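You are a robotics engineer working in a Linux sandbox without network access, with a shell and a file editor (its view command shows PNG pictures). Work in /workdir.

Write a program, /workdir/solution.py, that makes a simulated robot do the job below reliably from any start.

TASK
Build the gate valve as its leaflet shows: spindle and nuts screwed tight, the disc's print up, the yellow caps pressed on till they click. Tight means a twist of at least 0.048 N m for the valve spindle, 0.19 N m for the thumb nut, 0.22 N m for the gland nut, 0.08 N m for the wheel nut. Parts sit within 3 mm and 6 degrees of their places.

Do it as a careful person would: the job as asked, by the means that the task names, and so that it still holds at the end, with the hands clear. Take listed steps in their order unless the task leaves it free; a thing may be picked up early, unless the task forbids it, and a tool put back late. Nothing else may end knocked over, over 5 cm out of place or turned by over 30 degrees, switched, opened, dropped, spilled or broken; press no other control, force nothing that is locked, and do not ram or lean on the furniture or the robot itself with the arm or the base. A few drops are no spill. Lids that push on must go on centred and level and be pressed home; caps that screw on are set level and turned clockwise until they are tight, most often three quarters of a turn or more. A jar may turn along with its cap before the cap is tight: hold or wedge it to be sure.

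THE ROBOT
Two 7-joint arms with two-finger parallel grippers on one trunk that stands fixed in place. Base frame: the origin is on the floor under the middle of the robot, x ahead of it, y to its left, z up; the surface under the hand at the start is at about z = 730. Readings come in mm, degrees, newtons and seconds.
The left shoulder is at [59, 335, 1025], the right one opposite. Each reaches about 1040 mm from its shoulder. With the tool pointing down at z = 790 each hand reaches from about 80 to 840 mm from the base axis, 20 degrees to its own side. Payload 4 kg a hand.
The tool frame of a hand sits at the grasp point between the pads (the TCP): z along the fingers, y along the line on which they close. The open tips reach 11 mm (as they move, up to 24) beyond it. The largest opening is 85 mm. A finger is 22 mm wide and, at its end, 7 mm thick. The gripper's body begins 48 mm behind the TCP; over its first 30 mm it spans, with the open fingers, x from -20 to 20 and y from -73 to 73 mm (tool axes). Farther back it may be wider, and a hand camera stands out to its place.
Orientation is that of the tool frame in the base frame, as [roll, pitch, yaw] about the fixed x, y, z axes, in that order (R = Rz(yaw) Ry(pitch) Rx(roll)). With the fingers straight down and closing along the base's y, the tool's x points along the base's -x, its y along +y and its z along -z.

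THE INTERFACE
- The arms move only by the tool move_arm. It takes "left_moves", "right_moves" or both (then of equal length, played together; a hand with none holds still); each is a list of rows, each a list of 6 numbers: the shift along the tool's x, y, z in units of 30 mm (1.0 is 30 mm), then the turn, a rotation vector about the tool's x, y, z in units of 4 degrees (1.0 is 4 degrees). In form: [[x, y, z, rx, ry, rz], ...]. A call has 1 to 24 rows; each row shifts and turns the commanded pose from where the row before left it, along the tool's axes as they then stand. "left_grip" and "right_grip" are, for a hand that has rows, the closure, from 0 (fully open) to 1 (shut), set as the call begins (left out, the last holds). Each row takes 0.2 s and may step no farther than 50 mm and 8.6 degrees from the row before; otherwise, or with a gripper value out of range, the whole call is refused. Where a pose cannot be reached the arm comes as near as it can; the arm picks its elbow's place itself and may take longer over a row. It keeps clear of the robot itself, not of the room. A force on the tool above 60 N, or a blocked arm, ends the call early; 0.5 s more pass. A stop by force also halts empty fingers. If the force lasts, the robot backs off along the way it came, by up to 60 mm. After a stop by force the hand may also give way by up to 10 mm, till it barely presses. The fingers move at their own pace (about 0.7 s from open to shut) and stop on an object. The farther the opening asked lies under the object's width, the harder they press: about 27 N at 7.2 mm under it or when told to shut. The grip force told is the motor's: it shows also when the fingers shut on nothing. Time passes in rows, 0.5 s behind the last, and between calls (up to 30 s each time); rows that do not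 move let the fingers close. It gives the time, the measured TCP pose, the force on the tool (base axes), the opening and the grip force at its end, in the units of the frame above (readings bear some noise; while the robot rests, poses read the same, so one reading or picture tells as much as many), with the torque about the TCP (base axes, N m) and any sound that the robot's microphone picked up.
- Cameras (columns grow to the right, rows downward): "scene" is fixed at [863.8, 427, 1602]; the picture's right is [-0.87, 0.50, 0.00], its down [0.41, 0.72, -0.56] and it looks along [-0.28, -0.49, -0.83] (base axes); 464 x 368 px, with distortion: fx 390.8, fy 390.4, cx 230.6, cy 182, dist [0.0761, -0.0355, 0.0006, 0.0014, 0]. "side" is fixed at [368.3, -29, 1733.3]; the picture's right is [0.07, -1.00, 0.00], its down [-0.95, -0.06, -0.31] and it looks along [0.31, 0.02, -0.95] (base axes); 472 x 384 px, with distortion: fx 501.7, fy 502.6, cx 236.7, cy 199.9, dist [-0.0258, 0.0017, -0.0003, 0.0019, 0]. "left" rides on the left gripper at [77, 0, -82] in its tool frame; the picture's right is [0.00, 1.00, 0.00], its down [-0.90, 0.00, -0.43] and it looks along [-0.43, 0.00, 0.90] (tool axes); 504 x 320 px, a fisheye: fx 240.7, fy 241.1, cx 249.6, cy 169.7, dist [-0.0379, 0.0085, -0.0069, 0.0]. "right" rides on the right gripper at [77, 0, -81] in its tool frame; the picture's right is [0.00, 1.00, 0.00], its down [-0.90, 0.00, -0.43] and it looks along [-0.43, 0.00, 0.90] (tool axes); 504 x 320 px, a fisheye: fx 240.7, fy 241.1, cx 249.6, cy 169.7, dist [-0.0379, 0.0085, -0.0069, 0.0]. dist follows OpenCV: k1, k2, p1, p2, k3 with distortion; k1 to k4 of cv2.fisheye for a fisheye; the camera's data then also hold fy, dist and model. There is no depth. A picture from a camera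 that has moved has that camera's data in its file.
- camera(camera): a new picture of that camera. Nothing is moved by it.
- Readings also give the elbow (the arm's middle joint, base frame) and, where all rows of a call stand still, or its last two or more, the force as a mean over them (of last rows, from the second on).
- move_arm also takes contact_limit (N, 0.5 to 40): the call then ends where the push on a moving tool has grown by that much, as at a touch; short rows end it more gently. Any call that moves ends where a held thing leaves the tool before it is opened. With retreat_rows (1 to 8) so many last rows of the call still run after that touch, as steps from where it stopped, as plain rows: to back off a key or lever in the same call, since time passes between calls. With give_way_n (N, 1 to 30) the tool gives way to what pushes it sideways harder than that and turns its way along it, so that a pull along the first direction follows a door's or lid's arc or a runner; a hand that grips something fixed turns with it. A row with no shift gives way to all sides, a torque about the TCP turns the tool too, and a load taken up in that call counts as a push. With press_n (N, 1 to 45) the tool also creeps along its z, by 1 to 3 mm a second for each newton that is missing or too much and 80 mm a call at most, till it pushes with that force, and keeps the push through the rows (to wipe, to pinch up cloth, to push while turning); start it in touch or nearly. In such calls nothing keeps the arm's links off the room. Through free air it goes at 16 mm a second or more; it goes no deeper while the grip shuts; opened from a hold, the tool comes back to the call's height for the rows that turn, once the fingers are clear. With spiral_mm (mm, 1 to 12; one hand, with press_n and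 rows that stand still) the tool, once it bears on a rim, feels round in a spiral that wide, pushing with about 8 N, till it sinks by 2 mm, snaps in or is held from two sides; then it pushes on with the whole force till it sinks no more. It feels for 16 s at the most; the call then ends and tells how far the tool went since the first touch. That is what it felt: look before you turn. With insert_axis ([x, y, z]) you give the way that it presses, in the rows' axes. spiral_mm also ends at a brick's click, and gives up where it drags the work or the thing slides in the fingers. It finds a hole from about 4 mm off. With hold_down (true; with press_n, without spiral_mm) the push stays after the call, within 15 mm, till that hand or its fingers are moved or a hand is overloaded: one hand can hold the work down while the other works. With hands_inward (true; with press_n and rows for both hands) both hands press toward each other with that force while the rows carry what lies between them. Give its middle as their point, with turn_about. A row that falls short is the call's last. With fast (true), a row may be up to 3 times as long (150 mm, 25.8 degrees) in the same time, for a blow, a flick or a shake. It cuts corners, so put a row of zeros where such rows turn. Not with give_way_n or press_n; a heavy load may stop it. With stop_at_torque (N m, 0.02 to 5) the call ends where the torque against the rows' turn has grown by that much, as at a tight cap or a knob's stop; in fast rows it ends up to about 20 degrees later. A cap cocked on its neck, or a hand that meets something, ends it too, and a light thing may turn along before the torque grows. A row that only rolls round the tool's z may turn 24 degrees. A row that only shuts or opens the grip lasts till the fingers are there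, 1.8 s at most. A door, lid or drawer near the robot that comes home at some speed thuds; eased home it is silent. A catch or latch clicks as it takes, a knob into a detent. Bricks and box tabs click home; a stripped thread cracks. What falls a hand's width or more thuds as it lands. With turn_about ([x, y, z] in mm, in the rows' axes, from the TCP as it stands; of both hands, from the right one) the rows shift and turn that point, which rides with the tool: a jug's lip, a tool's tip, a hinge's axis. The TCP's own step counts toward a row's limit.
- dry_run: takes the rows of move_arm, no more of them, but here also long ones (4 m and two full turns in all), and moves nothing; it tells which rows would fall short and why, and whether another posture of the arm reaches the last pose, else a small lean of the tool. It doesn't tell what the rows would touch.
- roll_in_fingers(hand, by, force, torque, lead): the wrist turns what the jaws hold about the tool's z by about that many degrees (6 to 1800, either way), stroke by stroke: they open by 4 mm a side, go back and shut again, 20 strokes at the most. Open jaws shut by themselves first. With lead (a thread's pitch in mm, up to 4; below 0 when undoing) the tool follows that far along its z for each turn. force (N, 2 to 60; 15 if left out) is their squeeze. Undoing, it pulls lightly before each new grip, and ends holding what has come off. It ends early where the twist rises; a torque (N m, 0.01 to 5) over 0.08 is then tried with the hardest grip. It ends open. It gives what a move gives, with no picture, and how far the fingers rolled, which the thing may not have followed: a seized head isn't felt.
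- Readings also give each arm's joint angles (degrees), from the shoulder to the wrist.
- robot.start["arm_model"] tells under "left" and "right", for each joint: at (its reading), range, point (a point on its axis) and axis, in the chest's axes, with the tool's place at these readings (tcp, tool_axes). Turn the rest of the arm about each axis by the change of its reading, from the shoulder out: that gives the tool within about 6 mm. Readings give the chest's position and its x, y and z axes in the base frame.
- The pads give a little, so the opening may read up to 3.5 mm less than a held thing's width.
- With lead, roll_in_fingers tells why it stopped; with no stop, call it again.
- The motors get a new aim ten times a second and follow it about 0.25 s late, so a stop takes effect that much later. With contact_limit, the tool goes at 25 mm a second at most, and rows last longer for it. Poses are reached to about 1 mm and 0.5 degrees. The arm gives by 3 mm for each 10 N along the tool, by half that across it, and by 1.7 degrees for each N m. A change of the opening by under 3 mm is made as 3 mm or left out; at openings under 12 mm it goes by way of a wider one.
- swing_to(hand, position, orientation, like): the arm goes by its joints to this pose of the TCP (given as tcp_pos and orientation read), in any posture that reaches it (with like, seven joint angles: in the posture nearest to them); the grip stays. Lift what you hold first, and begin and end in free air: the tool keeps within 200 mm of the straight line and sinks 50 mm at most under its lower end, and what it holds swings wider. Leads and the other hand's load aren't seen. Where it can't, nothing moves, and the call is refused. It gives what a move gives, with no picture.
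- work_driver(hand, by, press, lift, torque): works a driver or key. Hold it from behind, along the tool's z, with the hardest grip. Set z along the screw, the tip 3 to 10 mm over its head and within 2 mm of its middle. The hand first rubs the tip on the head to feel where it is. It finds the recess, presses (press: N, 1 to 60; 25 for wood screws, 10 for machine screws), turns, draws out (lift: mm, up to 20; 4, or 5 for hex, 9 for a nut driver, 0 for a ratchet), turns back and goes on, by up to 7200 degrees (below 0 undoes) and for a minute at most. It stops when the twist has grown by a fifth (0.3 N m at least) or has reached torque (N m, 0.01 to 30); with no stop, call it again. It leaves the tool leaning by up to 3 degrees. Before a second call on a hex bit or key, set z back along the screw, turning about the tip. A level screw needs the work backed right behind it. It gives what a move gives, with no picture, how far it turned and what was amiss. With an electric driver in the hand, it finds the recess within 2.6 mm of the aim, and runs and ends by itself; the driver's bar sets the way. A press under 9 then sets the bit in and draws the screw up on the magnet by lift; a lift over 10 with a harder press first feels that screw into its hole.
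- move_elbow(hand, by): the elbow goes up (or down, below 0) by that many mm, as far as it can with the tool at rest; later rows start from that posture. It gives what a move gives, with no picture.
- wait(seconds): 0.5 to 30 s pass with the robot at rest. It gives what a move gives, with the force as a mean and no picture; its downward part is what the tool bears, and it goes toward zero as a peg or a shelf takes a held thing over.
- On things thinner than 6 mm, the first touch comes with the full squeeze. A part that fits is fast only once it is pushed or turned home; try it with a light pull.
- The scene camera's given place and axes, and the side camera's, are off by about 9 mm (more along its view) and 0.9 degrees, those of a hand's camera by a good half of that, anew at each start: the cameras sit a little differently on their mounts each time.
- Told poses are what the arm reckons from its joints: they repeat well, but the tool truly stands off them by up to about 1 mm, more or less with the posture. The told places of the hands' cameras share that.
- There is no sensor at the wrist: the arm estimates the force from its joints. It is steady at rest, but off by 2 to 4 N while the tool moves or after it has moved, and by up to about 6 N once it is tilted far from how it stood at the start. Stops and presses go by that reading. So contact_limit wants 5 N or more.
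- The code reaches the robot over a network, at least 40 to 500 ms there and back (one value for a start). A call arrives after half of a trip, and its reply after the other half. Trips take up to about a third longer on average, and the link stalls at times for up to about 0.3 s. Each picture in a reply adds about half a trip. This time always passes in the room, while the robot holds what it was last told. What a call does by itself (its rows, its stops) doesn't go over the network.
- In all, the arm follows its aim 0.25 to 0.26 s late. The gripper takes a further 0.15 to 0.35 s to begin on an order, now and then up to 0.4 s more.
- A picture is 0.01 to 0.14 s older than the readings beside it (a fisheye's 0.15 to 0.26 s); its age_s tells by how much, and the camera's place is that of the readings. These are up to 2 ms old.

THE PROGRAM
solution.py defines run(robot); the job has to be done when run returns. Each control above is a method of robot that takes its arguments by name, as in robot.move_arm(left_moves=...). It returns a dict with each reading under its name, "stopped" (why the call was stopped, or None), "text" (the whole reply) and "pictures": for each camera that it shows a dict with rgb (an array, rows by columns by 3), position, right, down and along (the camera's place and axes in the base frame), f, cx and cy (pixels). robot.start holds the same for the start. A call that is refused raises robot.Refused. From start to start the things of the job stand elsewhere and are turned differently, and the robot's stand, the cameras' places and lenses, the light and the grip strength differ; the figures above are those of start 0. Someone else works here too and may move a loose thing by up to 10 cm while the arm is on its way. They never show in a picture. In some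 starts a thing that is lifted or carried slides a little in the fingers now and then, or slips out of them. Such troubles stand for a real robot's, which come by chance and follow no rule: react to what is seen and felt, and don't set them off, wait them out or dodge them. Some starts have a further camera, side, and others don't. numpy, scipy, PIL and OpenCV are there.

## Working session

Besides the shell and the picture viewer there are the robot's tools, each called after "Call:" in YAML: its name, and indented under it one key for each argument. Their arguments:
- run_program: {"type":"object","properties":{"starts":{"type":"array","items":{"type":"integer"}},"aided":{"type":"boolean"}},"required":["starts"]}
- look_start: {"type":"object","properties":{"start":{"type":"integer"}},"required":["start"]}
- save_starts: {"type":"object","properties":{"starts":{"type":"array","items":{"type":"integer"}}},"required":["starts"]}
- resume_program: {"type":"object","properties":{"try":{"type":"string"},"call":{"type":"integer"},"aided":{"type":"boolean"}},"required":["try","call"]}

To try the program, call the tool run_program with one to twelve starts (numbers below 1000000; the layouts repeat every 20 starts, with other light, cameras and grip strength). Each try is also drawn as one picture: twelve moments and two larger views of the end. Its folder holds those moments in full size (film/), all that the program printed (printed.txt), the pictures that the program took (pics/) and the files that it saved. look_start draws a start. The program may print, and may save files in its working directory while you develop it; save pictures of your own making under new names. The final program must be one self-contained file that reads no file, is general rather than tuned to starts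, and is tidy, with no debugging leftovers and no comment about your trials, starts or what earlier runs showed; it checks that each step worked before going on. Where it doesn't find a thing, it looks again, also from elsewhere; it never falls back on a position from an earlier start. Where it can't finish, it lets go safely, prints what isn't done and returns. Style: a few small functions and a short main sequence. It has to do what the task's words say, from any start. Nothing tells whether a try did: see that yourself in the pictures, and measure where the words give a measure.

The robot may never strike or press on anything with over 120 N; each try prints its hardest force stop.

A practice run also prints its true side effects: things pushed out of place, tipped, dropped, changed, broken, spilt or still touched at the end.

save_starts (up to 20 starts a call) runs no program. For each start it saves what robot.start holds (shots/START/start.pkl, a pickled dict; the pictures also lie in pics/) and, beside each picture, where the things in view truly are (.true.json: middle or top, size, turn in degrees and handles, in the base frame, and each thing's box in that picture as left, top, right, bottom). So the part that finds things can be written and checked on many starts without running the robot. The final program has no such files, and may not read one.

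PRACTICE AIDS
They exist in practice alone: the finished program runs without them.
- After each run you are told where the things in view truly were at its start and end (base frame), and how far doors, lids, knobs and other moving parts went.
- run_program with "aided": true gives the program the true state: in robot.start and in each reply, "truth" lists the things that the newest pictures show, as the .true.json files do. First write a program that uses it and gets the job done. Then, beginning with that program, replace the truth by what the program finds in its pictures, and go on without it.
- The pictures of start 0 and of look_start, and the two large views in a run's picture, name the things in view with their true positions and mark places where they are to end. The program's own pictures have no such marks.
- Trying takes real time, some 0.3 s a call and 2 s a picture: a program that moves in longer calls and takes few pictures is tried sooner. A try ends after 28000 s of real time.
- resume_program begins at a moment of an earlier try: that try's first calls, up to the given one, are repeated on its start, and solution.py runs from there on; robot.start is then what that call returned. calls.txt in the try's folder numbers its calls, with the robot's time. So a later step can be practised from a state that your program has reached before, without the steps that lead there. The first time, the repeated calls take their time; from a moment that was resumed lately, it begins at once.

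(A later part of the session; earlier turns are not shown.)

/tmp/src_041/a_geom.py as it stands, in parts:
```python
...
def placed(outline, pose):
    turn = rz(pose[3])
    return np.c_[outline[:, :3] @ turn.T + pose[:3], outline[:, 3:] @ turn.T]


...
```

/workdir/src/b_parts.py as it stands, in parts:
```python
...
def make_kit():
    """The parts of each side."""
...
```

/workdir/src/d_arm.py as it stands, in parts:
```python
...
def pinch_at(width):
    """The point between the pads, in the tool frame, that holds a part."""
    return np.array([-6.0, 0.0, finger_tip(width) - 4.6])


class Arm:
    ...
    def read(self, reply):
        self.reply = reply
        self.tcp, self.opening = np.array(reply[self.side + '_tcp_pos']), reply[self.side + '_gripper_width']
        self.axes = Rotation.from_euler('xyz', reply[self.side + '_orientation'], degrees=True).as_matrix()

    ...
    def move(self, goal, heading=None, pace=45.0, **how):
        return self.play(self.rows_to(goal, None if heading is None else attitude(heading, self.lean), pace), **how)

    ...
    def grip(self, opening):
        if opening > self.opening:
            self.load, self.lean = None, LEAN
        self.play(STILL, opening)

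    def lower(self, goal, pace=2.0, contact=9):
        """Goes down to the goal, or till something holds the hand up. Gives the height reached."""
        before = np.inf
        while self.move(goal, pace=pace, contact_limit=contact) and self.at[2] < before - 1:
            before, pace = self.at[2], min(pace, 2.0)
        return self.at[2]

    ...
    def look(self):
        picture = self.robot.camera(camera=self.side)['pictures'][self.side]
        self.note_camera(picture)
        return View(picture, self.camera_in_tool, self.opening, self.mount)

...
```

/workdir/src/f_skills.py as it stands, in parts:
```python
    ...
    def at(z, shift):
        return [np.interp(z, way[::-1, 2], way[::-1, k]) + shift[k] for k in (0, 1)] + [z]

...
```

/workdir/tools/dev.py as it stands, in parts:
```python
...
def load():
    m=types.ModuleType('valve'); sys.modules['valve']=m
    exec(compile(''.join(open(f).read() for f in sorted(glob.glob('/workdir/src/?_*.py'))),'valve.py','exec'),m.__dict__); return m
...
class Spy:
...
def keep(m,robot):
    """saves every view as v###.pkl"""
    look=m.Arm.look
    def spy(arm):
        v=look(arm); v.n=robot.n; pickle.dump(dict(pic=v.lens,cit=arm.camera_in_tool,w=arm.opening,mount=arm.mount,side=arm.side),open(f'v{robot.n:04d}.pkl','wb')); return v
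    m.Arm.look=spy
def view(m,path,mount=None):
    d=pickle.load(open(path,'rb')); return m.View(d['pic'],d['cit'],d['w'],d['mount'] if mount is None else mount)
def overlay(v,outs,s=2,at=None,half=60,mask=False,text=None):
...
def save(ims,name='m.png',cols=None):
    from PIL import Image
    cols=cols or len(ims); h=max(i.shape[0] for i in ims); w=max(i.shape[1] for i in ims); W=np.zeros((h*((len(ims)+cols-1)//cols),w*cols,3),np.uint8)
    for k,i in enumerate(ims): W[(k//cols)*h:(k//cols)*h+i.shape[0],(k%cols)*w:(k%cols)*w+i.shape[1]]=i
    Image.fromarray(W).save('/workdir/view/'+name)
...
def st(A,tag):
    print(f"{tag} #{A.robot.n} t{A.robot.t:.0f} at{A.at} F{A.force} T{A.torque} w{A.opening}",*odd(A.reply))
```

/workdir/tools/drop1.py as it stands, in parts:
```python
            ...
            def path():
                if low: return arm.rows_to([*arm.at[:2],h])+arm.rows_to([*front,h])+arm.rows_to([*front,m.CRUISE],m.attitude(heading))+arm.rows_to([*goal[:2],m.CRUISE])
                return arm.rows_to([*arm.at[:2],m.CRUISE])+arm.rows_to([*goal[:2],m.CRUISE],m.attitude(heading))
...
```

View /workdir/view/m.png

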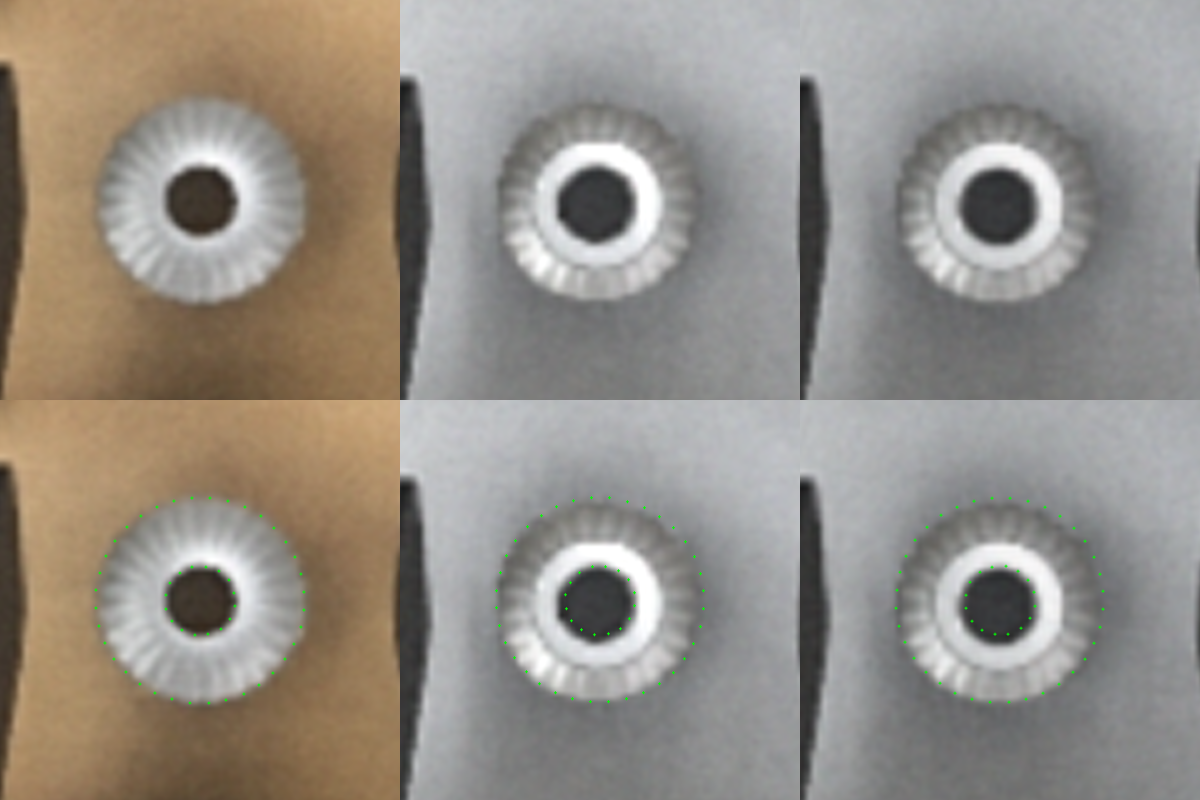

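```bash
cd /workdir; for r in 037 038 039 040 041 042 043; do for d in runs/${r}_*; do [ -f $d/trace.txt ] && { echo "-- $d $(tail -1 $d/printed.txt | cut -c1-40)"; grep -h "PRINT\|DROPPED" $d/trace.txt | cut -c1-120 | awk '{ $1=""; $2=""; print }' | uniq -c | head -12; }; done; done 2>/dev/null | cut -c1-130; cat tools/drop1.py; python3 -c "
import pickle; d=pickle.load(open('/tmp/drops.pkl','rb')); print(type(d), len(d)); print(d[:3] if isinstance(d,list) else list(d.items())[:3])"
```

```text
-- runs/037_start44 end #377 t738
      2   PRINT the thrust washer does not go on; trying again
      1   PRINT the fingers missed the thrust washer; trying again
      1   PRINT the fingers did not get down to the thrust washer
      1   PRINT Stopped: the thrust washer could not be put on. Not done: thrust washer, bonnet, washer 1, washer 2, thu
-- runs/037_start45 end #1141 t2824
      1   PRINT the spindle does not go on; trying again
-- runs/037_start46 end #1150 t2579
      1   PRINT the spindle slipped out of the fingers; trying again
      1   PRINT the packing ring 2 slipped out of the fingers; trying again
      1   PRINT the packing ring 2 was not found; trying again
      1   PRINT the fingers did not get down to the packing ring 2; trying again
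      1   PRINT the fingers did not get down to the packing ring 2
      1   PRINT FAILED packing ring 2 the packing ring 2 could not be put on
-- runs/037_start47 end #1016 t2631
      1   PRINT the fingers did not get down to the thumb nut 2; trying again
-- runs/037_start48 end #1073 t2868
      1   PRINT the bonnet does not go on; trying again
      1   PRINT the packing ring 2 sticks out of the neck
-- runs/037_start49 end #1015 t2374
      1   PRINT the packing ring 3 sticks out of the neck
-- runs/037_start50 end #1305 t3096
      1   PRINT the gasket does not go on; trying again
      2   PRINT the packing ring 1 does not go on; trying again
      1   PRINT the packing ring 1 slipped out of the fingers; trying again
      1   PRINT the packing ring 1 was not seen from close by
      1   PRINT FAILED packing ring 1 the packing ring 1 could not be put on
-- runs/037_start51 end #973 t2431
-- runs/038_start54 end #978 t2181
-- runs/038_start55 end #991 t2203
      1   PRINT the fingers did not get down to the thumb nut 2; trying again
-- runs/038_start56 end #331 t556
      1   PRINT the spindle slipped out of the fingers; trying again
      2   PRINT the spindle was not seen from close by; trying again
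      1   PRINT the spindle was not seen from close by
      1   PRINT Stopped: the spindle could not be put on. Not done: spindle, gasket, thrust washer, bonnet, washer 1, wa
-- runs/038_start57 end #996 t2169
      1   PRINT the place for the thumb nut 2 is not as it should be; trying again
-- runs/038_start58 end #970 t2354
-- runs/038_start59 end #328 t571
      1   PRINT the fingers missed the spindle; trying again
      2   PRINT the spindle was not seen from close by; trying again
      1   PRINT the fingers missed the spindle
      1   PRINT Stopped: the spindle could not be put on. Not done: spindle, gasket, thrust washer, bonnet, washer 1, wa
-- runs/038_start60 end #1252 t3092
      1   PRINT the spindle has slid in the fingers; trying again
      2   PRINT the bonnet does not go on; trying again
-- runs/038_start61 end #971 t2174
-- runs/038_start62 end #1066 t2232
      1   PRINT the spindle was not seen from close by; trying again
      1   PRINT the gland nut slipped out of the fingers; trying again
      1   PRINT FAILED gland nut the fingers lost the gland nut
-- runs/038_start63 end #982 t2222
-- runs/038_start64 end #1092 t2432
      1   PRINT the bonnet does not go on; trying again
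      1   PRINT FAILED gland nut the fingers lost the gland nut
-- runs/038_start65 end #952 t2136
      1   PRINT FAILED gland nut the fingers lost the gland nut
-- runs/039_start0 end 484 805.3
-- runs/039_start1 end 487 789.8
-- runs/039_start10 end 492 804.6
-- runs/039_start14 end 492 909.6
-- runs/039_start3 end 492 698.6
-- runs/039_start5 end 483 693.2
-- runs/039_start7 end 634 1020.2
-- runs/039_start8 end 485 690.7
-- runs/041_start66 end #961 t2367
-- runs/041_start67 end #1354 t3110
      3   PRINT the bonnet does not go on; trying again
-- runs/041_start68 end #981 t2261
-- runs/041_start69 end #1030 t2310
-- runs/041_start70 end #952 t2214
-- runs/041_start71 end #988 t2268
-- runs/041_start72 end #996 t2423
      1   PRINT the wedge slipped out of the fingers; trying again
      1   PRINT the right arm was stopped; trying again
      1   PRINT FAILED handwheel the handwheel slipped out of the fingers
      3   PRINT the place for the disc is not as it should be; trying again
      1   PRINT the place for the disc is not as it should be
      1   PRINT FAILED disc the disc could not be put on
-- runs/041_start73 end #998 t2257
      1   PRINT the fingers missed the thumb nut 1; trying again
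-- runs/041_start74 end #182 t454
      1   PRINT Stopped: the gasket is not seen on its seat. Not done: gasket, thrust washer, bonnet, washer 1, washer 2
-- runs/041_start75 end #1061 t2617
      1   PRINT the gasket does not go on; trying again
-- runs/041_start76 end #986 t2562
      1   PRINT the gasket is not on both studs; trying again
-- runs/041_start77 end #1006 t2261
      1   PRINT the thumb nut 2 slipped out of the fingers; trying again
-- runs/042_start67 end #356 t746
      1   PRINT the gasket has tipped in the fingers; trying again
-- runs/042_start69 end #320 t616
-- runs/042_start74 end #338 t751
-- runs/042_start75 end #317 t676
-- runs/043_start78 end #195 t359
      1   PRINT the spindle has slid in the fingers; trying again
      1   PRINT the spindle does not go on; trying again
      1   PRINT Stopped: the left arm was stopped. Not done: spindle, gasket, thrust washer, bonnet, washer 1, washer 2,
-- runs/043_start79 end #975 t2197
-- runs/043_start80 end #1071 t2432
      1   PRINT the gasket has tipped in the fingers; trying again
      1   PRINT the bonnet was not found standing within reach; trying again
-- runs/043_start81 end #1089 t2233
      1   PRINT the fingers missed the thumb nut 2; trying again
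      1   PRINT the thumb nut 2 slipped out of the fingers; trying again
      3   PRINT the thumb nut 2 was not found standing within reach; trying again
      1   PRINT the thumb nut 2 was not found standing within reach
      1   PRINT FAILED thumb nut 2 the thumb nut 2 could not be put on
-- runs/043_start82 end #986 t2228
-- runs/043_start83 end #976 t2473
-- runs/043_start84 end #976 t2154
-- runs/043_start85 end #1084 t2670
      2   PRINT the gasket has tipped in the fingers; trying again
-- runs/043_start86 end #976 t2321
-- runs/043_start87 end #981 t2528
-- runs/043_start88 end #976 t2245
-- runs/043_start89 end #1062 t2515
      1   PRINT the fingers missed the thumb nut 2; trying again
      1   PRINT the wheel nut slipped out of the fingers; trying again
import sys; sys.path.insert(0,'/workdir/tools')
import dev,harness,pickle,traceback,numpy as np
NAMES={'wedge':'gate wedge','spindle':'valve spindle','gasket':'bonnet gasket','thrust washer':'thrust washer','packing ring':'packing ring','bonnet':'valve bonnet','washer':'bonnet washer','thumb nut':'thumb nut','cap':'stud cap','gland':'packing gland','gland nut':'gland nut','disc':'wheel disc','wheel nut':'wheel nut','handwheel':'spare handwheel'}
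def main(robot):
    m=dev.load(); robot=dev.Spy(robot); say=harness.instrument(m,robot)
    rng=np.random.default_rng(int(abs(robot.start['left_tcp_pos'][0])*10))
    arms={side:m.Arm(robot,side,parts) for side,parts in m.make_kit().items()}
    known=[]; out=open('drops.txt','w',buffering=1)
    for side in ('right','left'):
        for a in arms.values(): a.park()
        pickle.dump(robot.camera(camera='scene')['pictures']['scene'],open(f's{robot.n:04d}.pkl','wb'))
        m.survey(arms[side])
    steps=[s for s in m.LEAFLET if s.side=='right']+[s for s in m.LEAFLET if s.side=='left'][::-1]
    for step in steps:
        arm=arms[step.side]; part=next(p for p in arm.parts if p.name==step.name); say('====',step.name)
        try:
            for o in arms.values():
                if o is not arm: o.park()
            heading=m.fetch(arm,part,step.headings); origin=part.pose.copy()
            low=rng.random()<0.6; goal=arm.on_valve(step.y,0)[:3]-(35,0,0)
            if part.name in('spindle','wedge','bonnet'):
                arm.cross(goal,m.attitude(heading),m.CRUISE); n=arm.look().n; arm.travel(origin[:3]+40*m.UP+(part.name=='bonnet')*-20*m.UP,m.grips(arm,part,[heading])[0][0]); say('inhand',n,arm.point)
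            h=886 if part.name in('wedge',) else 815; front=[655,-20+80*arm.sign]
            def path():
                if low: return arm.rows_to([*arm.at[:2],h])+arm.rows_to([*front,h])+arm.rows_to([*front,m.CRUISE],m.attitude(heading))+arm.rows_to([*goal[:2],m.CRUISE])
                return arm.rows_to([*arm.at[:2],m.CRUISE])+arm.rows_to([*goal[:2],m.CRUISE],m.attitude(heading))
            rows=path(); k=int(rng.integers(0,max(1,len(rows)-1)))
            if k: arm.play(rows[:k])
            at=arm.at.copy(); arm.load=None
            r=robot.move_arm(**{arm.side+'_moves':rows[k:k+4],arm.side+'_grip':float(1-min(part.width+12,85)/85)}); arm.read(r); arm.settle(1.0); heard='thud' in r['text']
            part.pose=None; arm.point=m.pinch_at(20); arm.move([*arm.at[:2],m.CRUISE]); arm.park()
            r=robot.camera(camera='scene'); pickle.dump(r['pictures']['scene'],open(f's{robot.n:04d}.pkl','wb')); sn=robot.n
            arm.grip(60); v=arm.look_at((*at[:2],730),950,-20*arm.sign,25)
            name=NAMES[part.name.rstrip(' 123')]; slots=[p.pose for p in arm.parts if p.pose is not None]+[q for nm,q in known if nm==name]
            c=[t for t in robot.truth+r['truth'] if t['name']==name and all(np.hypot(*(np.array(t['centre'][:2])-q[:2]))>5 for q in slots)]
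            if not c: print(part.name,'|',low,at.round(),'| not in truth',sn,v.n,file=out); continue
            t=c[0]; p=np.array(t['centre']); known.append((name,p)); n2=0
            if 480<p[0]<830 and abs(p[1])<450 and p[2]>720:
                near=np.hypot(p[0]-740,p[1]+20)<110
                n2=arm.look_at(p+[*rng.uniform(-8,8,2),0],880 if near else max(815,p[2]+50,885*(part.name!='wedge' and part.name!='spindle' and arm.side=='left' and p[0]>670 and p[1]>130)),-20*arm.sign,38).n
            print(part.name,'|',int(low),at.round(),'|',p,t['yaw'],t['tilt'],t['foot_top_z'],'| floor',m.floor_under(arm,np.r_[p,0]),'| views',sn,v.n,n2,file=out)
        except Exception as e:
            print(part.name,'| error',repr(e),file=out)
            try: arm.load=None; m.put_back(arm)
            except Exception: traceback.print_exc(file=sys.stdout); break
    print('end',robot.n,robot.t)
<class 'list'> 107
[{'run': 'runs/039_start0', 'name': 'washer 1', 'at': array([ 693., -257.,  815.]), 'p': array([ 683., -199.,  731.]), 'yaw': -127.0, 'tilt': 0, 'foot': 730.0, 'sn': 63, 'v1': 67, 'v2': 70}, {'run': 'runs/039_start0', 'name': 'washer 2', 'at': array([ 735., -237.,  986.]), 'p': array([ 715., -103.,  739.]), 'yaw': -132.0, 'tilt': 0, 'foot': 738.0, 'sn': 87, 'v1': 91, 'v2': 94}, {'run': 'runs/039_start0', 'name': 'thumb nut 1', 'at': array([666., -68., 987.]), 'p': array([633., 108., 737.]), 'yaw': 169.0, 'tilt': 0, 'foot': 730.0, 'sn': 111, 'v1': 115, 'v2': 118}]
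```

```bash
cd /workdir; python3 - <<'E'
import pickle,collections,numpy as np
d=pickle.load(open('/tmp/drops.pkl','rb'))
by=collections.defaultdict(list)
for r in d: by[r['name'].rstrip(' 123')].append((int(r['at'][2]),r['tilt'],int(r['p'][2])))
for k,v in by.items(): print(k,sorted(v))
E
grep -n "==== 1 spindle" -A45 runs/037_start45/trace.txt | cut -c1-150 | head -70; grep -n "==== 1 spindle" -A14 runs/038_start56/trace.txt runs/038_start59/trace.txt runs/038_start60/trace.txt runs/037_start46/trace.txt -h| cut -c1-150
```

```text
washer [(770, 0, 749), (771, 180, 749), (813, 180, 749), (814, 0, 731), (815, 0, 731), (815, 0, 731), (815, 0, 731), (883, 180, 731), (916, 0, 731), (943, 0, 749), (985, 0, 731), (985, 180, 731), (986, 0, 731), (986, 0, 739), (986, 148, 735), (986, 180, 739)]
thumb nut [(762, 0, 755), (814, 0, 737), (814, 28, 758), (815, 0, 737), (815, 180, 737), (816, 180, 737), (896, 0, 755), (896, 0, 755), (915, 180, 746), (948, 180, 737), (950, 90, 743), (951, 0, 737), (985, 48, 741), (985, 180, 737), (985, 180, 755), (987, 0, 737)]
cap [(787, 0, 737), (789, 0, 755), (815, 0, 737), (815, 90, 738), (816, 0, 755), (900, 139, 738), (986, 180, 7)]
gland [(763, 0, 754), (856, 8, 738), (943, 180, 736), (943, 180, 736), (984, 0, 736), (984, 76, 740), (985, 76, 740)]
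disc [(814, 22, 736), (816, 0, 731), (816, 0, 749), (858, 180, 731), (900, 18, 753), (984, 26, 737), (984, 118, 742), (985, 0, 47)]
packing ring [(768, 0, 757), (769, 90, 757), (792, 180, 751), (814, 0, 739), (815, 0, 733), (815, 0, 733), (815, 0, 733), (815, 180, 733), (816, 0, 733), (899, 27, 737), (900, 140, 738), (942, 0, 733), (984, 0, 751), (984, 180, 741), (985, 0, 751), (985, 180, 741), (986, 0, 741), (986, 180, 733)]
spindle [(788, 0, 807), (788, 93, 755), (815, 93, 737), (815, 106, 748), (857, 88, 755), (906, 0, 807), (946, 93, 755), (986, 93, 737)]
wedge [(788, 115, 772), (854, 90, 768), (886, 69, 750), (887, 71, 749), (887, 83, 752), (945, 111, 769), (953, 86, 739), (985, 87, 55)]
handwheel [(824, 0, 734), (856, 17, 742), (866, 0, 734), (946, 0, 734), (985, 180, 734), (985, 180, 734), (986, 90, 756)]
bonnet [(814, 4, 767), (855, 106, 751), (858, 15, 769), (906, 0, 762), (984, 106, 751), (985, 0, 32)]
gasket [(771, 0, 758), (815, 8, 737), (815, 11, 756), (856, 0, 758), (985, 22, 742), (986, 11, 755)]
15:#66 t128 ==== 1 spindle
16-#70 t133 search take_aim v70 d[-2.4   0.05  0.    0.  ] s1.00
17-#75 t144 search approach v75 d[-0.05  0.75  0.    0.  ] s0.81
18-#80 t154 fetch spindle w7.2 h-55 point[-58.34   0.    86.27] later-25
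19-#85 t165 lower descend z829.2 (+2.2) xy[0.31 0.41] F[1.2 1.8 4.7]
20-#88 t169 lower ease_in z829.3 (+4.6) xy[ 1.71 -1.01] F[0.8 2.5 4.2]
21-#91 t174 lower ease_in z829.5 (+4.7) xy[ 1.56 -1.28] F[1.2 2.  4.2]
22-#94 t179 lower ease_in z829.5 (+4.8) xy[ 2.12 -0.16] F[ 2.   1.6 -0.2]
23-#97 t183 lower ease_in z829.5 (+4.7) xy[ 1.3  -1.01] F[2.2 1.7 4.1]
24-#100 t188 lower ease_in z829.6 (+4.9) xy[ 0.33 -0.68] F[2.5 1.1 5.3]
25-#103 t192 lower ease_in z829.4 (+4.7) xy[ 0.83 -1.12] F[2.1 1.4 5.2]
26-#106 t198 lower ease_in z829.3 (+4.6) xy[ 0.52 -0.34] F[2.3 0.4 6. ]
27-#109 t203 lower ease_in z829.5 (+4.8) xy[ 1.79 -0.06] F[1.6 2.8 4.6]
28-#112 t208 lower ease_in z829.6 (+4.9) xy[ 2.36 -0.76] F[1.1 2.7 6.5]
29-#115 t213 lower ease_in z829.6 (+4.8) xy[ 1.7  -0.19] F[2.  1.3 4.8]
30-#118 t217 lower ease_in z829.5 (+4.8) xy[ 1.79 -0.96] F[0.1 1.4 5.8]
31-#121 t222 lower ease_in z829.3 (+4.6) xy[ 1.29 -0.74] F[0.  1.1 4.1]
32-#124 t228 lower ease_in z829.6 (+4.8) xy[ 1.22 -0.69] F[2.8 0.9 5.2]
33-#127 t233 lower ease_in z829.2 (+4.5) xy[ 1.32 -0.7 ] F[1.6 1.7 6.5]
34-#130 t237 lower ease_in z829.5 (+4.8) xy[ 1.29 -0.48] F[2.4 1.6 6.5]
35-#133 t241 lower ease_in z829.5 (+4.8) xy[ 1.61 -0.73] F[2.1 1.2 7. ]
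36-#133 t241 PRINT the spindle does not go on; trying again
37-#139 t260 lower put_back z762.8 (+15.8) xy[ 0.64 -0.36] F[2.2 0.2 1.5] STOP
38-#145 t269 search take_aim v145 d[-1.97  1.07  0.    0.  ] s0.96
39-#150 t279 search approach v150 d[-1.05  0.57  0.    0.  ] s0.85
40-#155 t289 fetch spindle w10.1 h-55 point[-58.28  -0.    86.21] later-25
41-#161 t303 lower descend z819.4 (+0.4) xy[0.21 0.23] F[2.5 0.2 0.8]
42-#162 t305 lower descend z815.6 (+3.6) xy[1.3  0.01] F[ 1.6 -0.2  6.2]
43-#207 t489 lower touch z833.4 (+2.7) xy[1.14 1.52] F[2.1 2.3 5.9]
44-#208 t490 touch -0.6 
45-#216 t516 ==== 2 gasket
46-#220 t525 search take_aim v220 d[0.28 0.59 0.   0.  ] s0.87
47-#225 t539 search approach v225 d[-0.28 -1.21  0.   -0.11] s0.99
48-#230 t548 fetch gasket w58.1 h60 point[-6.7   0.   15.96] later-90
49-#234 t560 search see_in_hand v234 d[-0.13 -0.67  0.    0.05] s0.88
50-#237 t565 lower descend z840.8 (-0.2) xy[ 0.   -0.35] F[2.5 0.1 1.3]
51-#238 t566 lower descend z836.1 (+0.1) xy[ 0.   -0.65] F[1.1 0.1 2.4]
52-#241 t569 search check_seat v241 d[0.25 0.65 0.   0.29] s0.85
53-#241 t569 ==== 3 thrust washer
54-#245 t577 search take_aim v245 d[0.62 0.36 0.   0.  ] s0.93
55-#260 t608 search approach v260 d[-0.48  0.04  0.    0.  ] s1.00
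56-#265 t617 fetch thrust washer w21.6 h-20 point[-7.29  0.   21.33] later-27
57-#269 t622 search see_in_hand v269 d[ 0.15 -0.12  0.    0.  ] s0.71
58-#272 t627 lower descend z918.4 (-0.6) xy[0.41 0.19] F[0.9 1.1 1.1]
59-#273 t632 lower descend z857.3 (-0.7) xy[-0.4  -0.46] F[1.1 1.  1.3]
60-#276 t635 search check_seat v276 d[0.59 1.13 0.   0.  ] s0.73
15:#67 t121 ==== 1 spindle
16-#71 t127 search take_aim v71 d[-2.14 -0.54  0.    0.  ] s1.00
17-#76 t136 search approach v76 d[-0.04 -0.08  0.    0.  ] s0.93
18-#81 t145 fetch spindle w10.0 h-17 point[-57.96  -0.    85.93] later0
19-#82 t147 PRINT the spindle slipped out of the fingers; trying again
20-#88 t155 search take_aim v88 d[-2.15 -0.26  0.    0.  ] s0.96
21-#93 t164 search approach v93 d[-0.46  0.63  0.    0.  ] s0.52
22-#112 t190 find spindle [706.46 326.64 748.     0.  ]
23-#117 t197 search approach v117 d[ 8.15 -4.65  0.    0.  ] s0.63
24-#136 t220 find spindle [691.52 278.84 748.     0.  ]
25-#141 t229 search approach v141 d[ 7.44 -7.12  0.    0.  ] s0.63
26-#148 t237 find spindle [746.99 197.35 748.     0.  ]
27-#153 t244 search approach v153 d[ 6.53 -5.22  0.    0.  ] s0.59
28-#172 t272 find spindle [939.36  82.27 730.     0.  ]
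29-#178 t283 search approach v178 d[ 4.7  -6.07  0.    0.  ] s0.48
--
15:#67 t129 ==== 1 spindle
16-#71 t135 search take_aim v71 d[-0.49 -0.83  0.    0.  ] s0.98
17-#76 t145 search approach v76 d[ 2.7  -0.27  0.    0.  ] s0.48
18-#80 t150 find spindle [760.57 250.72 748.     0.  ]
19-#85 t160 search approach v85 d[ 0.13 -0.51  0.    0.  ] s0.67
20-#101 t184 find spindle [687.65 329.44 748.     0.  ]
21-#106 t195 search approach v106 d[ 7.62 -7.43  0.    0.  ] s0.73
22-#110 t203 PRINT the fingers missed the spindle; trying again
23-#116 t213 search take_aim v116 d[-0.43 -0.89  0.    0.  ] s1.00
24-#121 t221 search approach v121 d[ 0.51 -0.15  0.    0.  ] s0.63
25-#125 t227 find spindle [759.91 251.31 748.     0.  ]
26-#130 t235 search approach v130 d[-1.62 -2.4   0.    0.  ] s0.59
27-#146 t260 find spindle [687.37 329.6  748.     0.  ]
28-#151 t269 search approach v151 d[ 7.67 -6.7   0.    0.  ] s0.58
29-#167 t295 find spindle [678.19 280.44 748.     0.  ]
--
15:#69 t146 ==== 1 spindle
16-#73 t152 search take_aim v73 d[-0.17  0.32  0.    0.  ] s0.96
17-#78 t162 search approach v78 d[-0.41 -0.24  0.    0.  ] s1.00
18-#83 t172 fetch spindle w7.2 h-6 point[-57.52   0.    85.53] later0
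19-#84 t176 PRINT the spindle has slid in the fingers; trying again
20-#90 t191 lower put_back z766.5 (+19.5) xy[ 1.13 -0.75] F[ 1.9 -0.7  2.6] STOP
21-#96 t200 search take_aim v96 d[-0.22  0.3   0.    0.  ] s1.00
22-#101 t211 search approach v101 d[-1.   -0.45  0.    0.  ] s0.89
23-#106 t222 fetch spindle w9.9 h-6 point[-57.59  -0.    85.72] later0
24-#113 t234 lower descend z819.4 (+0.4) xy[0.33 0.25] F[ 2.5 -1.1 -0.5]
25-#114 t236 lower descend z814.5 (+2.5) xy[0.31 0.05] F[ 1.8 -0.9  3.2]
26-#159 t415 lower touch z833.4 (+2.6) xy[ 0.95 -0.79] F[ 3.2 -0.7  6.5]
27-#160 t417 touch -0.6 
28-#167 t440 ==== 2 gasket
29-#171 t450 search take_aim v171 d[-0.17  0.94  0.    0.  ] s0.86
--
15:#66 t113 ==== 1 spindle
16-#70 t118 search take_aim v70 d[-1.45 -0.27  0.    0.  ] s0.98
17-#75 t126 search approach v75 d[ 0.03 -0.12  0.    0.  ] s0.89
18-#80 t135 PRINT the spindle slipped out of the fingers; trying again
19-#86 t144 search take_aim v86 d[-0.49 -0.46  0.    0.  ] s0.89
20-#91 t151 search approach v91 d[-0.26 -0.74  0.    0.  ] s0.81
21-#96 t160 fetch spindle w10.0 h-34 point[-58.83  -0.    86.63] later-25
22-#102 t170 lower descend z819.1 (+0.1) xy[ 0.53 -0.16] F[-0.6 -0.1  0.2]
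23-#103 t172 lower descend z814.3 (+2.3) xy[ 0.9  -0.34] F[-0.6  1.   4.2]
24-#148 t344 lower touch z834.0 (+3.3) xy[ 0.89 -0.56] F[-2.4  0.1  5.8]
25-#149 t345 touch +0.0 
26-#157 t370 ==== 2 gasket
27-#161 t379 search take_aim v161 d[-0.95  0.04  0.    0.  ] s0.89
28-#166 t392 search approach v166 d[-0.31 -0.47  0.    0.04] s0.98
29-#171 t400 fetch gasket w58.0 h-99 point[-7.3  -0.   16.12] later-90
```

View /workdir/start0/pics/000_side.png

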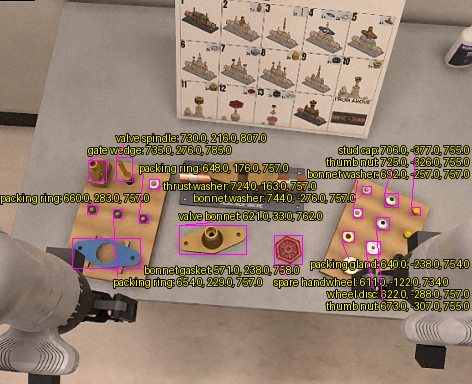

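```bash
cd /workdir; cp solution.py /tmp/solution_logged_043.py; rm -rf /tmp/src_043; cp -r src /tmp/src_043; cat > solution.py <<'E'
import sys; sys.path.insert(0,'/workdir/tools')
import dev,pickle,numpy as np
def run(robot):
    m=dev.load(); robot=dev.Spy(robot,81); dev.keep(m,robot)
    _,arms=pickle.load(open('/workdir/runs/043_start78/ck01.pkl','rb')); A=arms['left']; A.robot=robot
    A.read(robot.start); A.aim=A.tcp,A.axes; A.point=m.pinch_at(10)
    dev.st(A,'begin'); A.look()
    for k in range(9):
        A.move(A.aim[0]+A.aim[1]@A.point+4*m.UP,pace=4)
        print(k,A.tcp,A.reply['left_force'],A.reply['left_torque'],A.opening,robot.t)
        if k%3==2: A.look(); print([(t['name'],t['centre'],t['tilt']) for t in robot.truth if 'spindle' in t['name']])
E
sed -n 78,84p runs/043_start78/calls.txt | cut -c1-200
```

```text
78 151.3 s move_arm
79 154.6 s move_arm
80 156.0 s move_arm
81 157.6 s move_arm
82 161.1 s move_arm
83 163.2 s move_arm
84 168.4 s move_arm
```

Call:
resume_program:
  try: "043_start78"
  call: 81
  aided: true

```text
start 78: the program crashed; ended at 158 s after 0 calls; force stops 0; side effects: gv stem is still touched; picture: runs/044_start78/film.png
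truly, at the start (base frame, mm): gate wedge middle [769.0, 275.0, 785.0], turned -108.0 degrees; thrust washer middle [735.0, 167.0, 757.0], turned -108.0 degrees; bonnet gasket middle [601.0, 272.0, 758.0], turned -108.0 degrees; valve bonnet middle [599.0, 24.0, 762.0], turned -78.0 degrees; bonnet washer middle [718.0, -199.0, 757.0], turned -78.0 degrees; bonnet washer middle [664.0, -211.0, 757.0], turned -78.0 degrees; packing ring middle [697.0, 298.0, 757.0], turned -108.0 degrees; packing ring middle [680.0, 246.0, 757.0], turned -108.0 degrees; packing ring middle [663.0, 195.0, 757.0], turned -108.0 degrees; packing gland middle [610.0, -222.0, 754.0], turned -78.0 degrees; spare handwheel middle [576.0, -104.0, 734.0], turned -67.0 degrees; wheel disc middle [621.0, -275.0, 757.0], turned -78.0 degrees; valve spindle middle [752.0, 218.0, 807.0], turned -108.0 degrees; thumb nut middle [729.0, -252.0, 755.0], turned -78.0 degrees; stud cap middle [740.0, -305.0, 755.0], turned -78.0 degrees; thumb nut middle [675.0, -263.0, 755.0], turned -78.0 degrees
truly, at the end (base frame, mm): gate wedge middle [740.0, -21.0, 787.0], turned -90.0 degrees; thrust washer middle [735.0, 167.0, 757.0], turned -108.0 degrees; bonnet gasket middle [601.0, 272.0, 758.0], turned -108.0 degrees; valve bonnet middle [599.0, 24.0, 762.0], turned -78.0 degrees; bonnet washer middle [718.0, -199.0, 757.0], turned -78.0 degrees; bonnet washer middle [664.0, -211.0, 757.0], turned -78.0 degrees; packing ring middle [697.0, 298.0, 757.0], turned -108.0 degrees; packing ring middle [680.0, 246.0, 757.0], turned -108.0 degrees; packing ring middle [663.0, 195.0, 757.0], turned -108.0 degrees; packing gland middle [610.0, -222.0, 754.0], turned -78.0 degrees; spare handwheel middle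 [576.0, -104.0, 734.0], turned -67.0 degrees; wheel disc middle [621.0, -275.0, 757.0], turned -78.0 degrees; valve spindle middle [752.0, 218.0, 807.0], turned -108.0 degrees; thumb nut middle [729.0, -252.0, 755.0], turned -78.0 degrees; stud cap middle [740.0, -305.0, 755.0], turned -78.0 degrees; thumb nut middle [675.0, -263.0, 755.0], turned -78.0 degrees
Traceback (most recent call last):
  File "solution.py", line 7, in run
    dev.st(A,'begin'); A.look()
    ~~~~~~^^^^^^^^^^^
  File "/workdir/tools/dev.py", line 64, in st
    print(f"{tag} #{A.robot.n} t{A.robot.t:.0f} at{A.at} F{A.force} T{A.torque} w{A.opening}",*odd(A.reply))
                                                           ^^^^^^^
AttributeError: 'Arm' object has no attribute 'force'
```

```bash
cd /workdir; sed -i "s/dev.st(A,'begin'); A.look()/A.look()/" solution.py
```

```text
(no output)
```

Call:
resume_program:
  try: "043_start78"
  call: 81
  aided: true

```text
start 78: the program ran to its end; ended at 169 s after 13 calls; force stops 0; side effects: gv stem is still touched; picture: runs/045_start78/film.png
truly, at the start (base frame, mm): gate wedge middle [769.0, 275.0, 785.0], turned -108.0 degrees; thrust washer middle [735.0, 167.0, 757.0], turned -108.0 degrees; bonnet gasket middle [601.0, 272.0, 758.0], turned -108.0 degrees; valve bonnet middle [599.0, 24.0, 762.0], turned -78.0 degrees; bonnet washer middle [718.0, -199.0, 757.0], turned -78.0 degrees; bonnet washer middle [664.0, -211.0, 757.0], turned -78.0 degrees; packing ring middle [697.0, 298.0, 757.0], turned -108.0 degrees; packing ring middle [680.0, 246.0, 757.0], turned -108.0 degrees; packing ring middle [663.0, 195.0, 757.0], turned -108.0 degrees; packing gland middle [610.0, -222.0, 754.0], turned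 -78.0 degrees; spare handwheel middle [576.0, -104.0, 734.0], turned -67.0 degrees; wheel disc middle [621.0, -275.0, 757.0], turned -78.0 degrees; valve spindle middle [752.0, 218.0, 807.0], turned -108.0 degrees; thumb nut middle [729.0, -252.0, 755.0], turned -78.0 degrees; stud cap middle [740.0, -305.0, 755.0], turned -78.0 degrees; thumb nut middle [675.0, -263.0, 755.0], turned -78.0 degrees
truly, at the end (base frame, mm): gate wedge middle [740.0, -21.0, 787.0], turned -90.0 degrees; thrust washer middle [735.0, 167.0, 757.0], turned -108.0 degrees; bonnet gasket middle [601.0, 272.0, 758.0], turned -108.0 degrees; valve bonnet middle [599.0, 24.0, 762.0], turned -78.0 degrees; bonnet washer middle [718.0, -199.0, 757.0], turned -78.0 degrees; bonnet washer middle [664.0, -211.0, 757.0], turned -78.0 degrees; packing ring middle [697.0, 298.0, 757.0], turned -108.0 degrees; packing ring middle [680.0, 246.0, 757.0], turned -108.0 degrees; packing ring middle [663.0, 195.0, 757.0], turned -108.0 degrees; packing gland middle [610.0, -222.0, 754.0], turned -78.0 degrees; spare handwheel middle [576.0, -104.0, 734.0], turned -67.0 degrees; wheel disc middle [621.0, -275.0, 757.0], turned -78.0 degrees; valve spindle middle [752.0, 218.0, 843.0], turned -108.0 degrees; thumb nut middle [729.0, -252.0, 755.0], turned -78.0 degrees; stud cap middle [740.0, -305.0, 755.0], turned -78.0 degrees; thumb nut middle [675.0, -263.0, 755.0], turned -78.0 degrees
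0 [744.6 219.8 856.3] [-0.8, -0.4, -0.7] [-0.21, 0.0, -0.12] 9.9 159.3
1 [744.3 219.7 859.9] [2.0, 1.0, -2.8] [-0.28, 0.14, -0.54] 9.9 160.3
2 [744.7 219.8 864.1] [3.6, -0.4, -1.7] [-0.18, 0.57, -0.32] 9.9 161.4
[('valve spindle', [751.0, 218.0, 819.0], 0)]
3 [744.6 219.6 868.4] [4.0, 2.2, 1.1] [-0.54, 0.72, -0.66] 9.9 162.9
4 [745.1 219.7 872.6] [3.1, 1.7, 0.2] [-0.45, 0.63, -0.56] 9.9 164.1
5 [744.6 219.7 876.3] [1.5, -0.2, -0.4] [-0.37, 0.37, -0.37] 9.9 165.1
[('valve spindle', [752.0, 218.0, 831.0], 0)]
6 [744.9 219.7 880.4] [2.6, 1.7, 0.0] [-0.44, 0.47, -0.6] 9.9 166.6
7 [744.4 219.9 884.1] [1.7, 0.4, -1.4] [-0.25, 0.26, -0.42] 9.9 167.6
8 [744.7 219.9 888.7] [1.6, -0.4, -1.9] [-0.24, 0.37, -0.25] 9.9 168.7
[('valve spindle', [752.0, 218.0, 843.0], 0)]
```

```bash
cd /workdir; cat > solution.py <<'E'
import sys; sys.path.insert(0,'/workdir/tools')
import dev,pickle,numpy as np
def run(robot):
    m=dev.load(); robot=dev.Spy(robot,81); dev.keep(m,robot)
    _,arms=pickle.load(open('/workdir/runs/043_start78/ck01.pkl','rb')); A=arms['left']; A.robot=robot
    A.read(robot.start); A.aim=A.tcp,A.axes; A.point=m.pinch_at(10)
    home=A.at.copy()
    for k in range(8):
        A.move(home+36*m.UP,pace=4)
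        print(k,A.tcp,A.reply['left_force'],A.reply['left_torque'],A.opening,robot.t)
        A.look(); print([(t['name'],t['centre'],t['tilt']) for t in robot.truth if 'spindle' in t['name']])
        A.lower(home,4); A.grip(24); A.move(home); A.grip(0)
E
```

```text
(no output)
```

Call:
resume_program:
  try: "043_start78"
  call: 81
  aided: true

```text
start 78: the program ran to its end; ended at 238 s after 48 calls; force stops 0; side effects: gv stem is still touched; picture: runs/046_start78/film.png
truly, at the start (base frame, mm): gate wedge middle [769.0, 275.0, 785.0], turned -108.0 degrees; thrust washer middle [735.0, 167.0, 757.0], turned -108.0 degrees; bonnet gasket middle [601.0, 272.0, 758.0], turned -108.0 degrees; valve bonnet middle [599.0, 24.0, 762.0], turned -78.0 degrees; bonnet washer middle [718.0, -199.0, 757.0], turned -78.0 degrees; bonnet washer middle [664.0, -211.0, 757.0], turned -78.0 degrees; packing ring middle [697.0, 298.0, 757.0], turned -108.0 degrees; packing ring middle [680.0, 246.0, 757.0], turned -108.0 degrees; packing ring middle [663.0, 195.0, 757.0], turned -108.0 degrees; packing gland middle [610.0, -222.0, 754.0], turned -78.0 degrees; spare handwheel middle [576.0, -104.0, 734.0], turned -67.0 degrees; wheel disc middle [621.0, -275.0, 757.0], turned -78.0 degrees; valve spindle middle [752.0, 218.0, 807.0], turned -108.0 degrees; thumb nut middle [729.0, -252.0, 755.0], turned -78.0 degrees; stud cap middle [740.0, -305.0, 755.0], turned -78.0 degrees; thumb nut middle [675.0, -263.0, 755.0], turned -78.0 degrees
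truly, at the end (base frame, mm): gate wedge middle [740.0, -21.0, 787.0], turned -90.0 degrees; thrust washer middle [735.0, 167.0, 757.0], turned -108.0 degrees; bonnet gasket middle [601.0, 272.0, 758.0], turned -108.0 degrees; valve bonnet middle [599.0, 24.0, 762.0], turned -78.0 degrees; bonnet washer middle [718.0, -199.0, 757.0], turned -78.0 degrees; bonnet washer middle [664.0, -211.0, 757.0], turned -78.0 degrees; packing ring middle [697.0, 298.0, 757.0], turned -108.0 degrees; packing ring middle [680.0, 246.0, 757.0], turned -108.0 degrees; packing ring middle [663.0, 195.0, 757.0], turned -108.0 degrees; packing gland middle [610.0, -222.0, 754.0], turned -78.0 degrees; spare handwheel middle [576.0, -104.0, 734.0], turned -67.0 degrees; wheel disc middle [621.0, -275.0, 757.0], turned -78.0 degrees; valve spindle middle [752.0, 218.0, 807.0], turned -109.0 degrees; thumb nut middle [729.0, -252.0, 755.0], turned -78.0 degrees; stud cap middle [740.0, -305.0, 755.0], turned -78.0 degrees; thumb nut middle [675.0, -263.0, 755.0], turned -78.0 degrees
0 [744.6 220.3 888.6] [2.9, 2.3, -2.4] [-0.47, 0.24, -0.6] 9.9 160.5
[('valve spindle', [751.0, 218.0, 843.0], 0)]
1 [744.9 219.8 888.7] [3.4, 1.3, -0.6] [-0.42, 0.6, -0.6] 9.9 170.5
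[('valve spindle', [751.0, 218.0, 843.0], 0)]
2 [744.4 219.9 889.1] [1.6, 3.5, -1.7] [-0.66, 0.22, -0.71] 9.9 180.7
[('valve spindle', [751.0, 218.0, 843.0], 1)]
3 [744.8 219.7 888.9] [1.0, -0.9, -2.1] [-0.07, 0.13, -0.29] 9.9 190.5
[('valve spindle', [752.0, 217.0, 844.0], 0)]
4 [744.1 219.6 888.5] [2.2, 1.4, -0.8] [-0.39, 0.4, -0.54] 9.9 200.2
[('valve spindle', [751.0, 217.0, 843.0], 0)]
5 [744.5 219.5 888.7] [1.3, 1.5, -1.5] [-0.45, 0.19, -0.53] 9.9 209.8
[('valve spindle', [752.0, 217.0, 843.0], 0)]
6 [745.  219.5 888.4] [2.0, 0.8, -0.6] [-0.35, 0.41, -0.4] 9.9 219.6
[('valve spindle', [752.0, 217.0, 843.0], 0)]
7 [744.4 219.9 887.7] [2.2, 0.9, -1.5] [-0.47, 0.34, -0.31] 9.9 230.2
[('valve spindle', [752.0, 218.0, 844.0], 0)]
```

```bash
cd /workdir; ls runs/046_start78/*.pkl runs/045_start78/*.pkl; cat > /tmp/a.py <<'E'
import sys,glob; sys.path.insert(0,'tools')
import dev,numpy as np
m=dev.load()
ims=[]
fs=sorted(glob.glob('runs/046_start78/v*.pkl'))
part=m.make_kit()['left'][1]
for f in (fs[0],fs[3],'runs/043_start78/v0077.pkl'):
    v=dev.view(m,f); p=np.r_[v.tcp+v.tool_axes@np.array([-58.45,0,86.69]),0]
    if '043' in f: p=np.array([751.7,217.7,748,0])
    ims.append(dev.overlay(v,[],s=6,at=p[:3]+[0,0,80],half=36)); ims.append(dev.overlay(v,[m.placed(part.outline,p)],s=6,at=p[:3]+[0,0,80],half=36,mask=True))
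    print(v.position-p[:3])
dev.save(ims[::2]+ims[1::2],cols=3)
E
python3 /tmp/a.py
```

```text
runs/045_start78/v0082.pkl
runs/045_start78/v0086.pkl
runs/045_start78/v0090.pkl
runs/045_start78/v0094.pkl
runs/046_start78/v0083.pkl
runs/046_start78/v0089.pkl
runs/046_start78/v0095.pkl
runs/046_start78/v0101.pkl
runs/046_start78/v0107.pkl
runs/046_start78/v0113.pkl
runs/046_start78/v0119.pkl
runs/046_start78/v0125.pkl
[  6.91   1.92 210.97]
[  6.19   1.85 210.99]
[  6.73   2.88 260.73]
```

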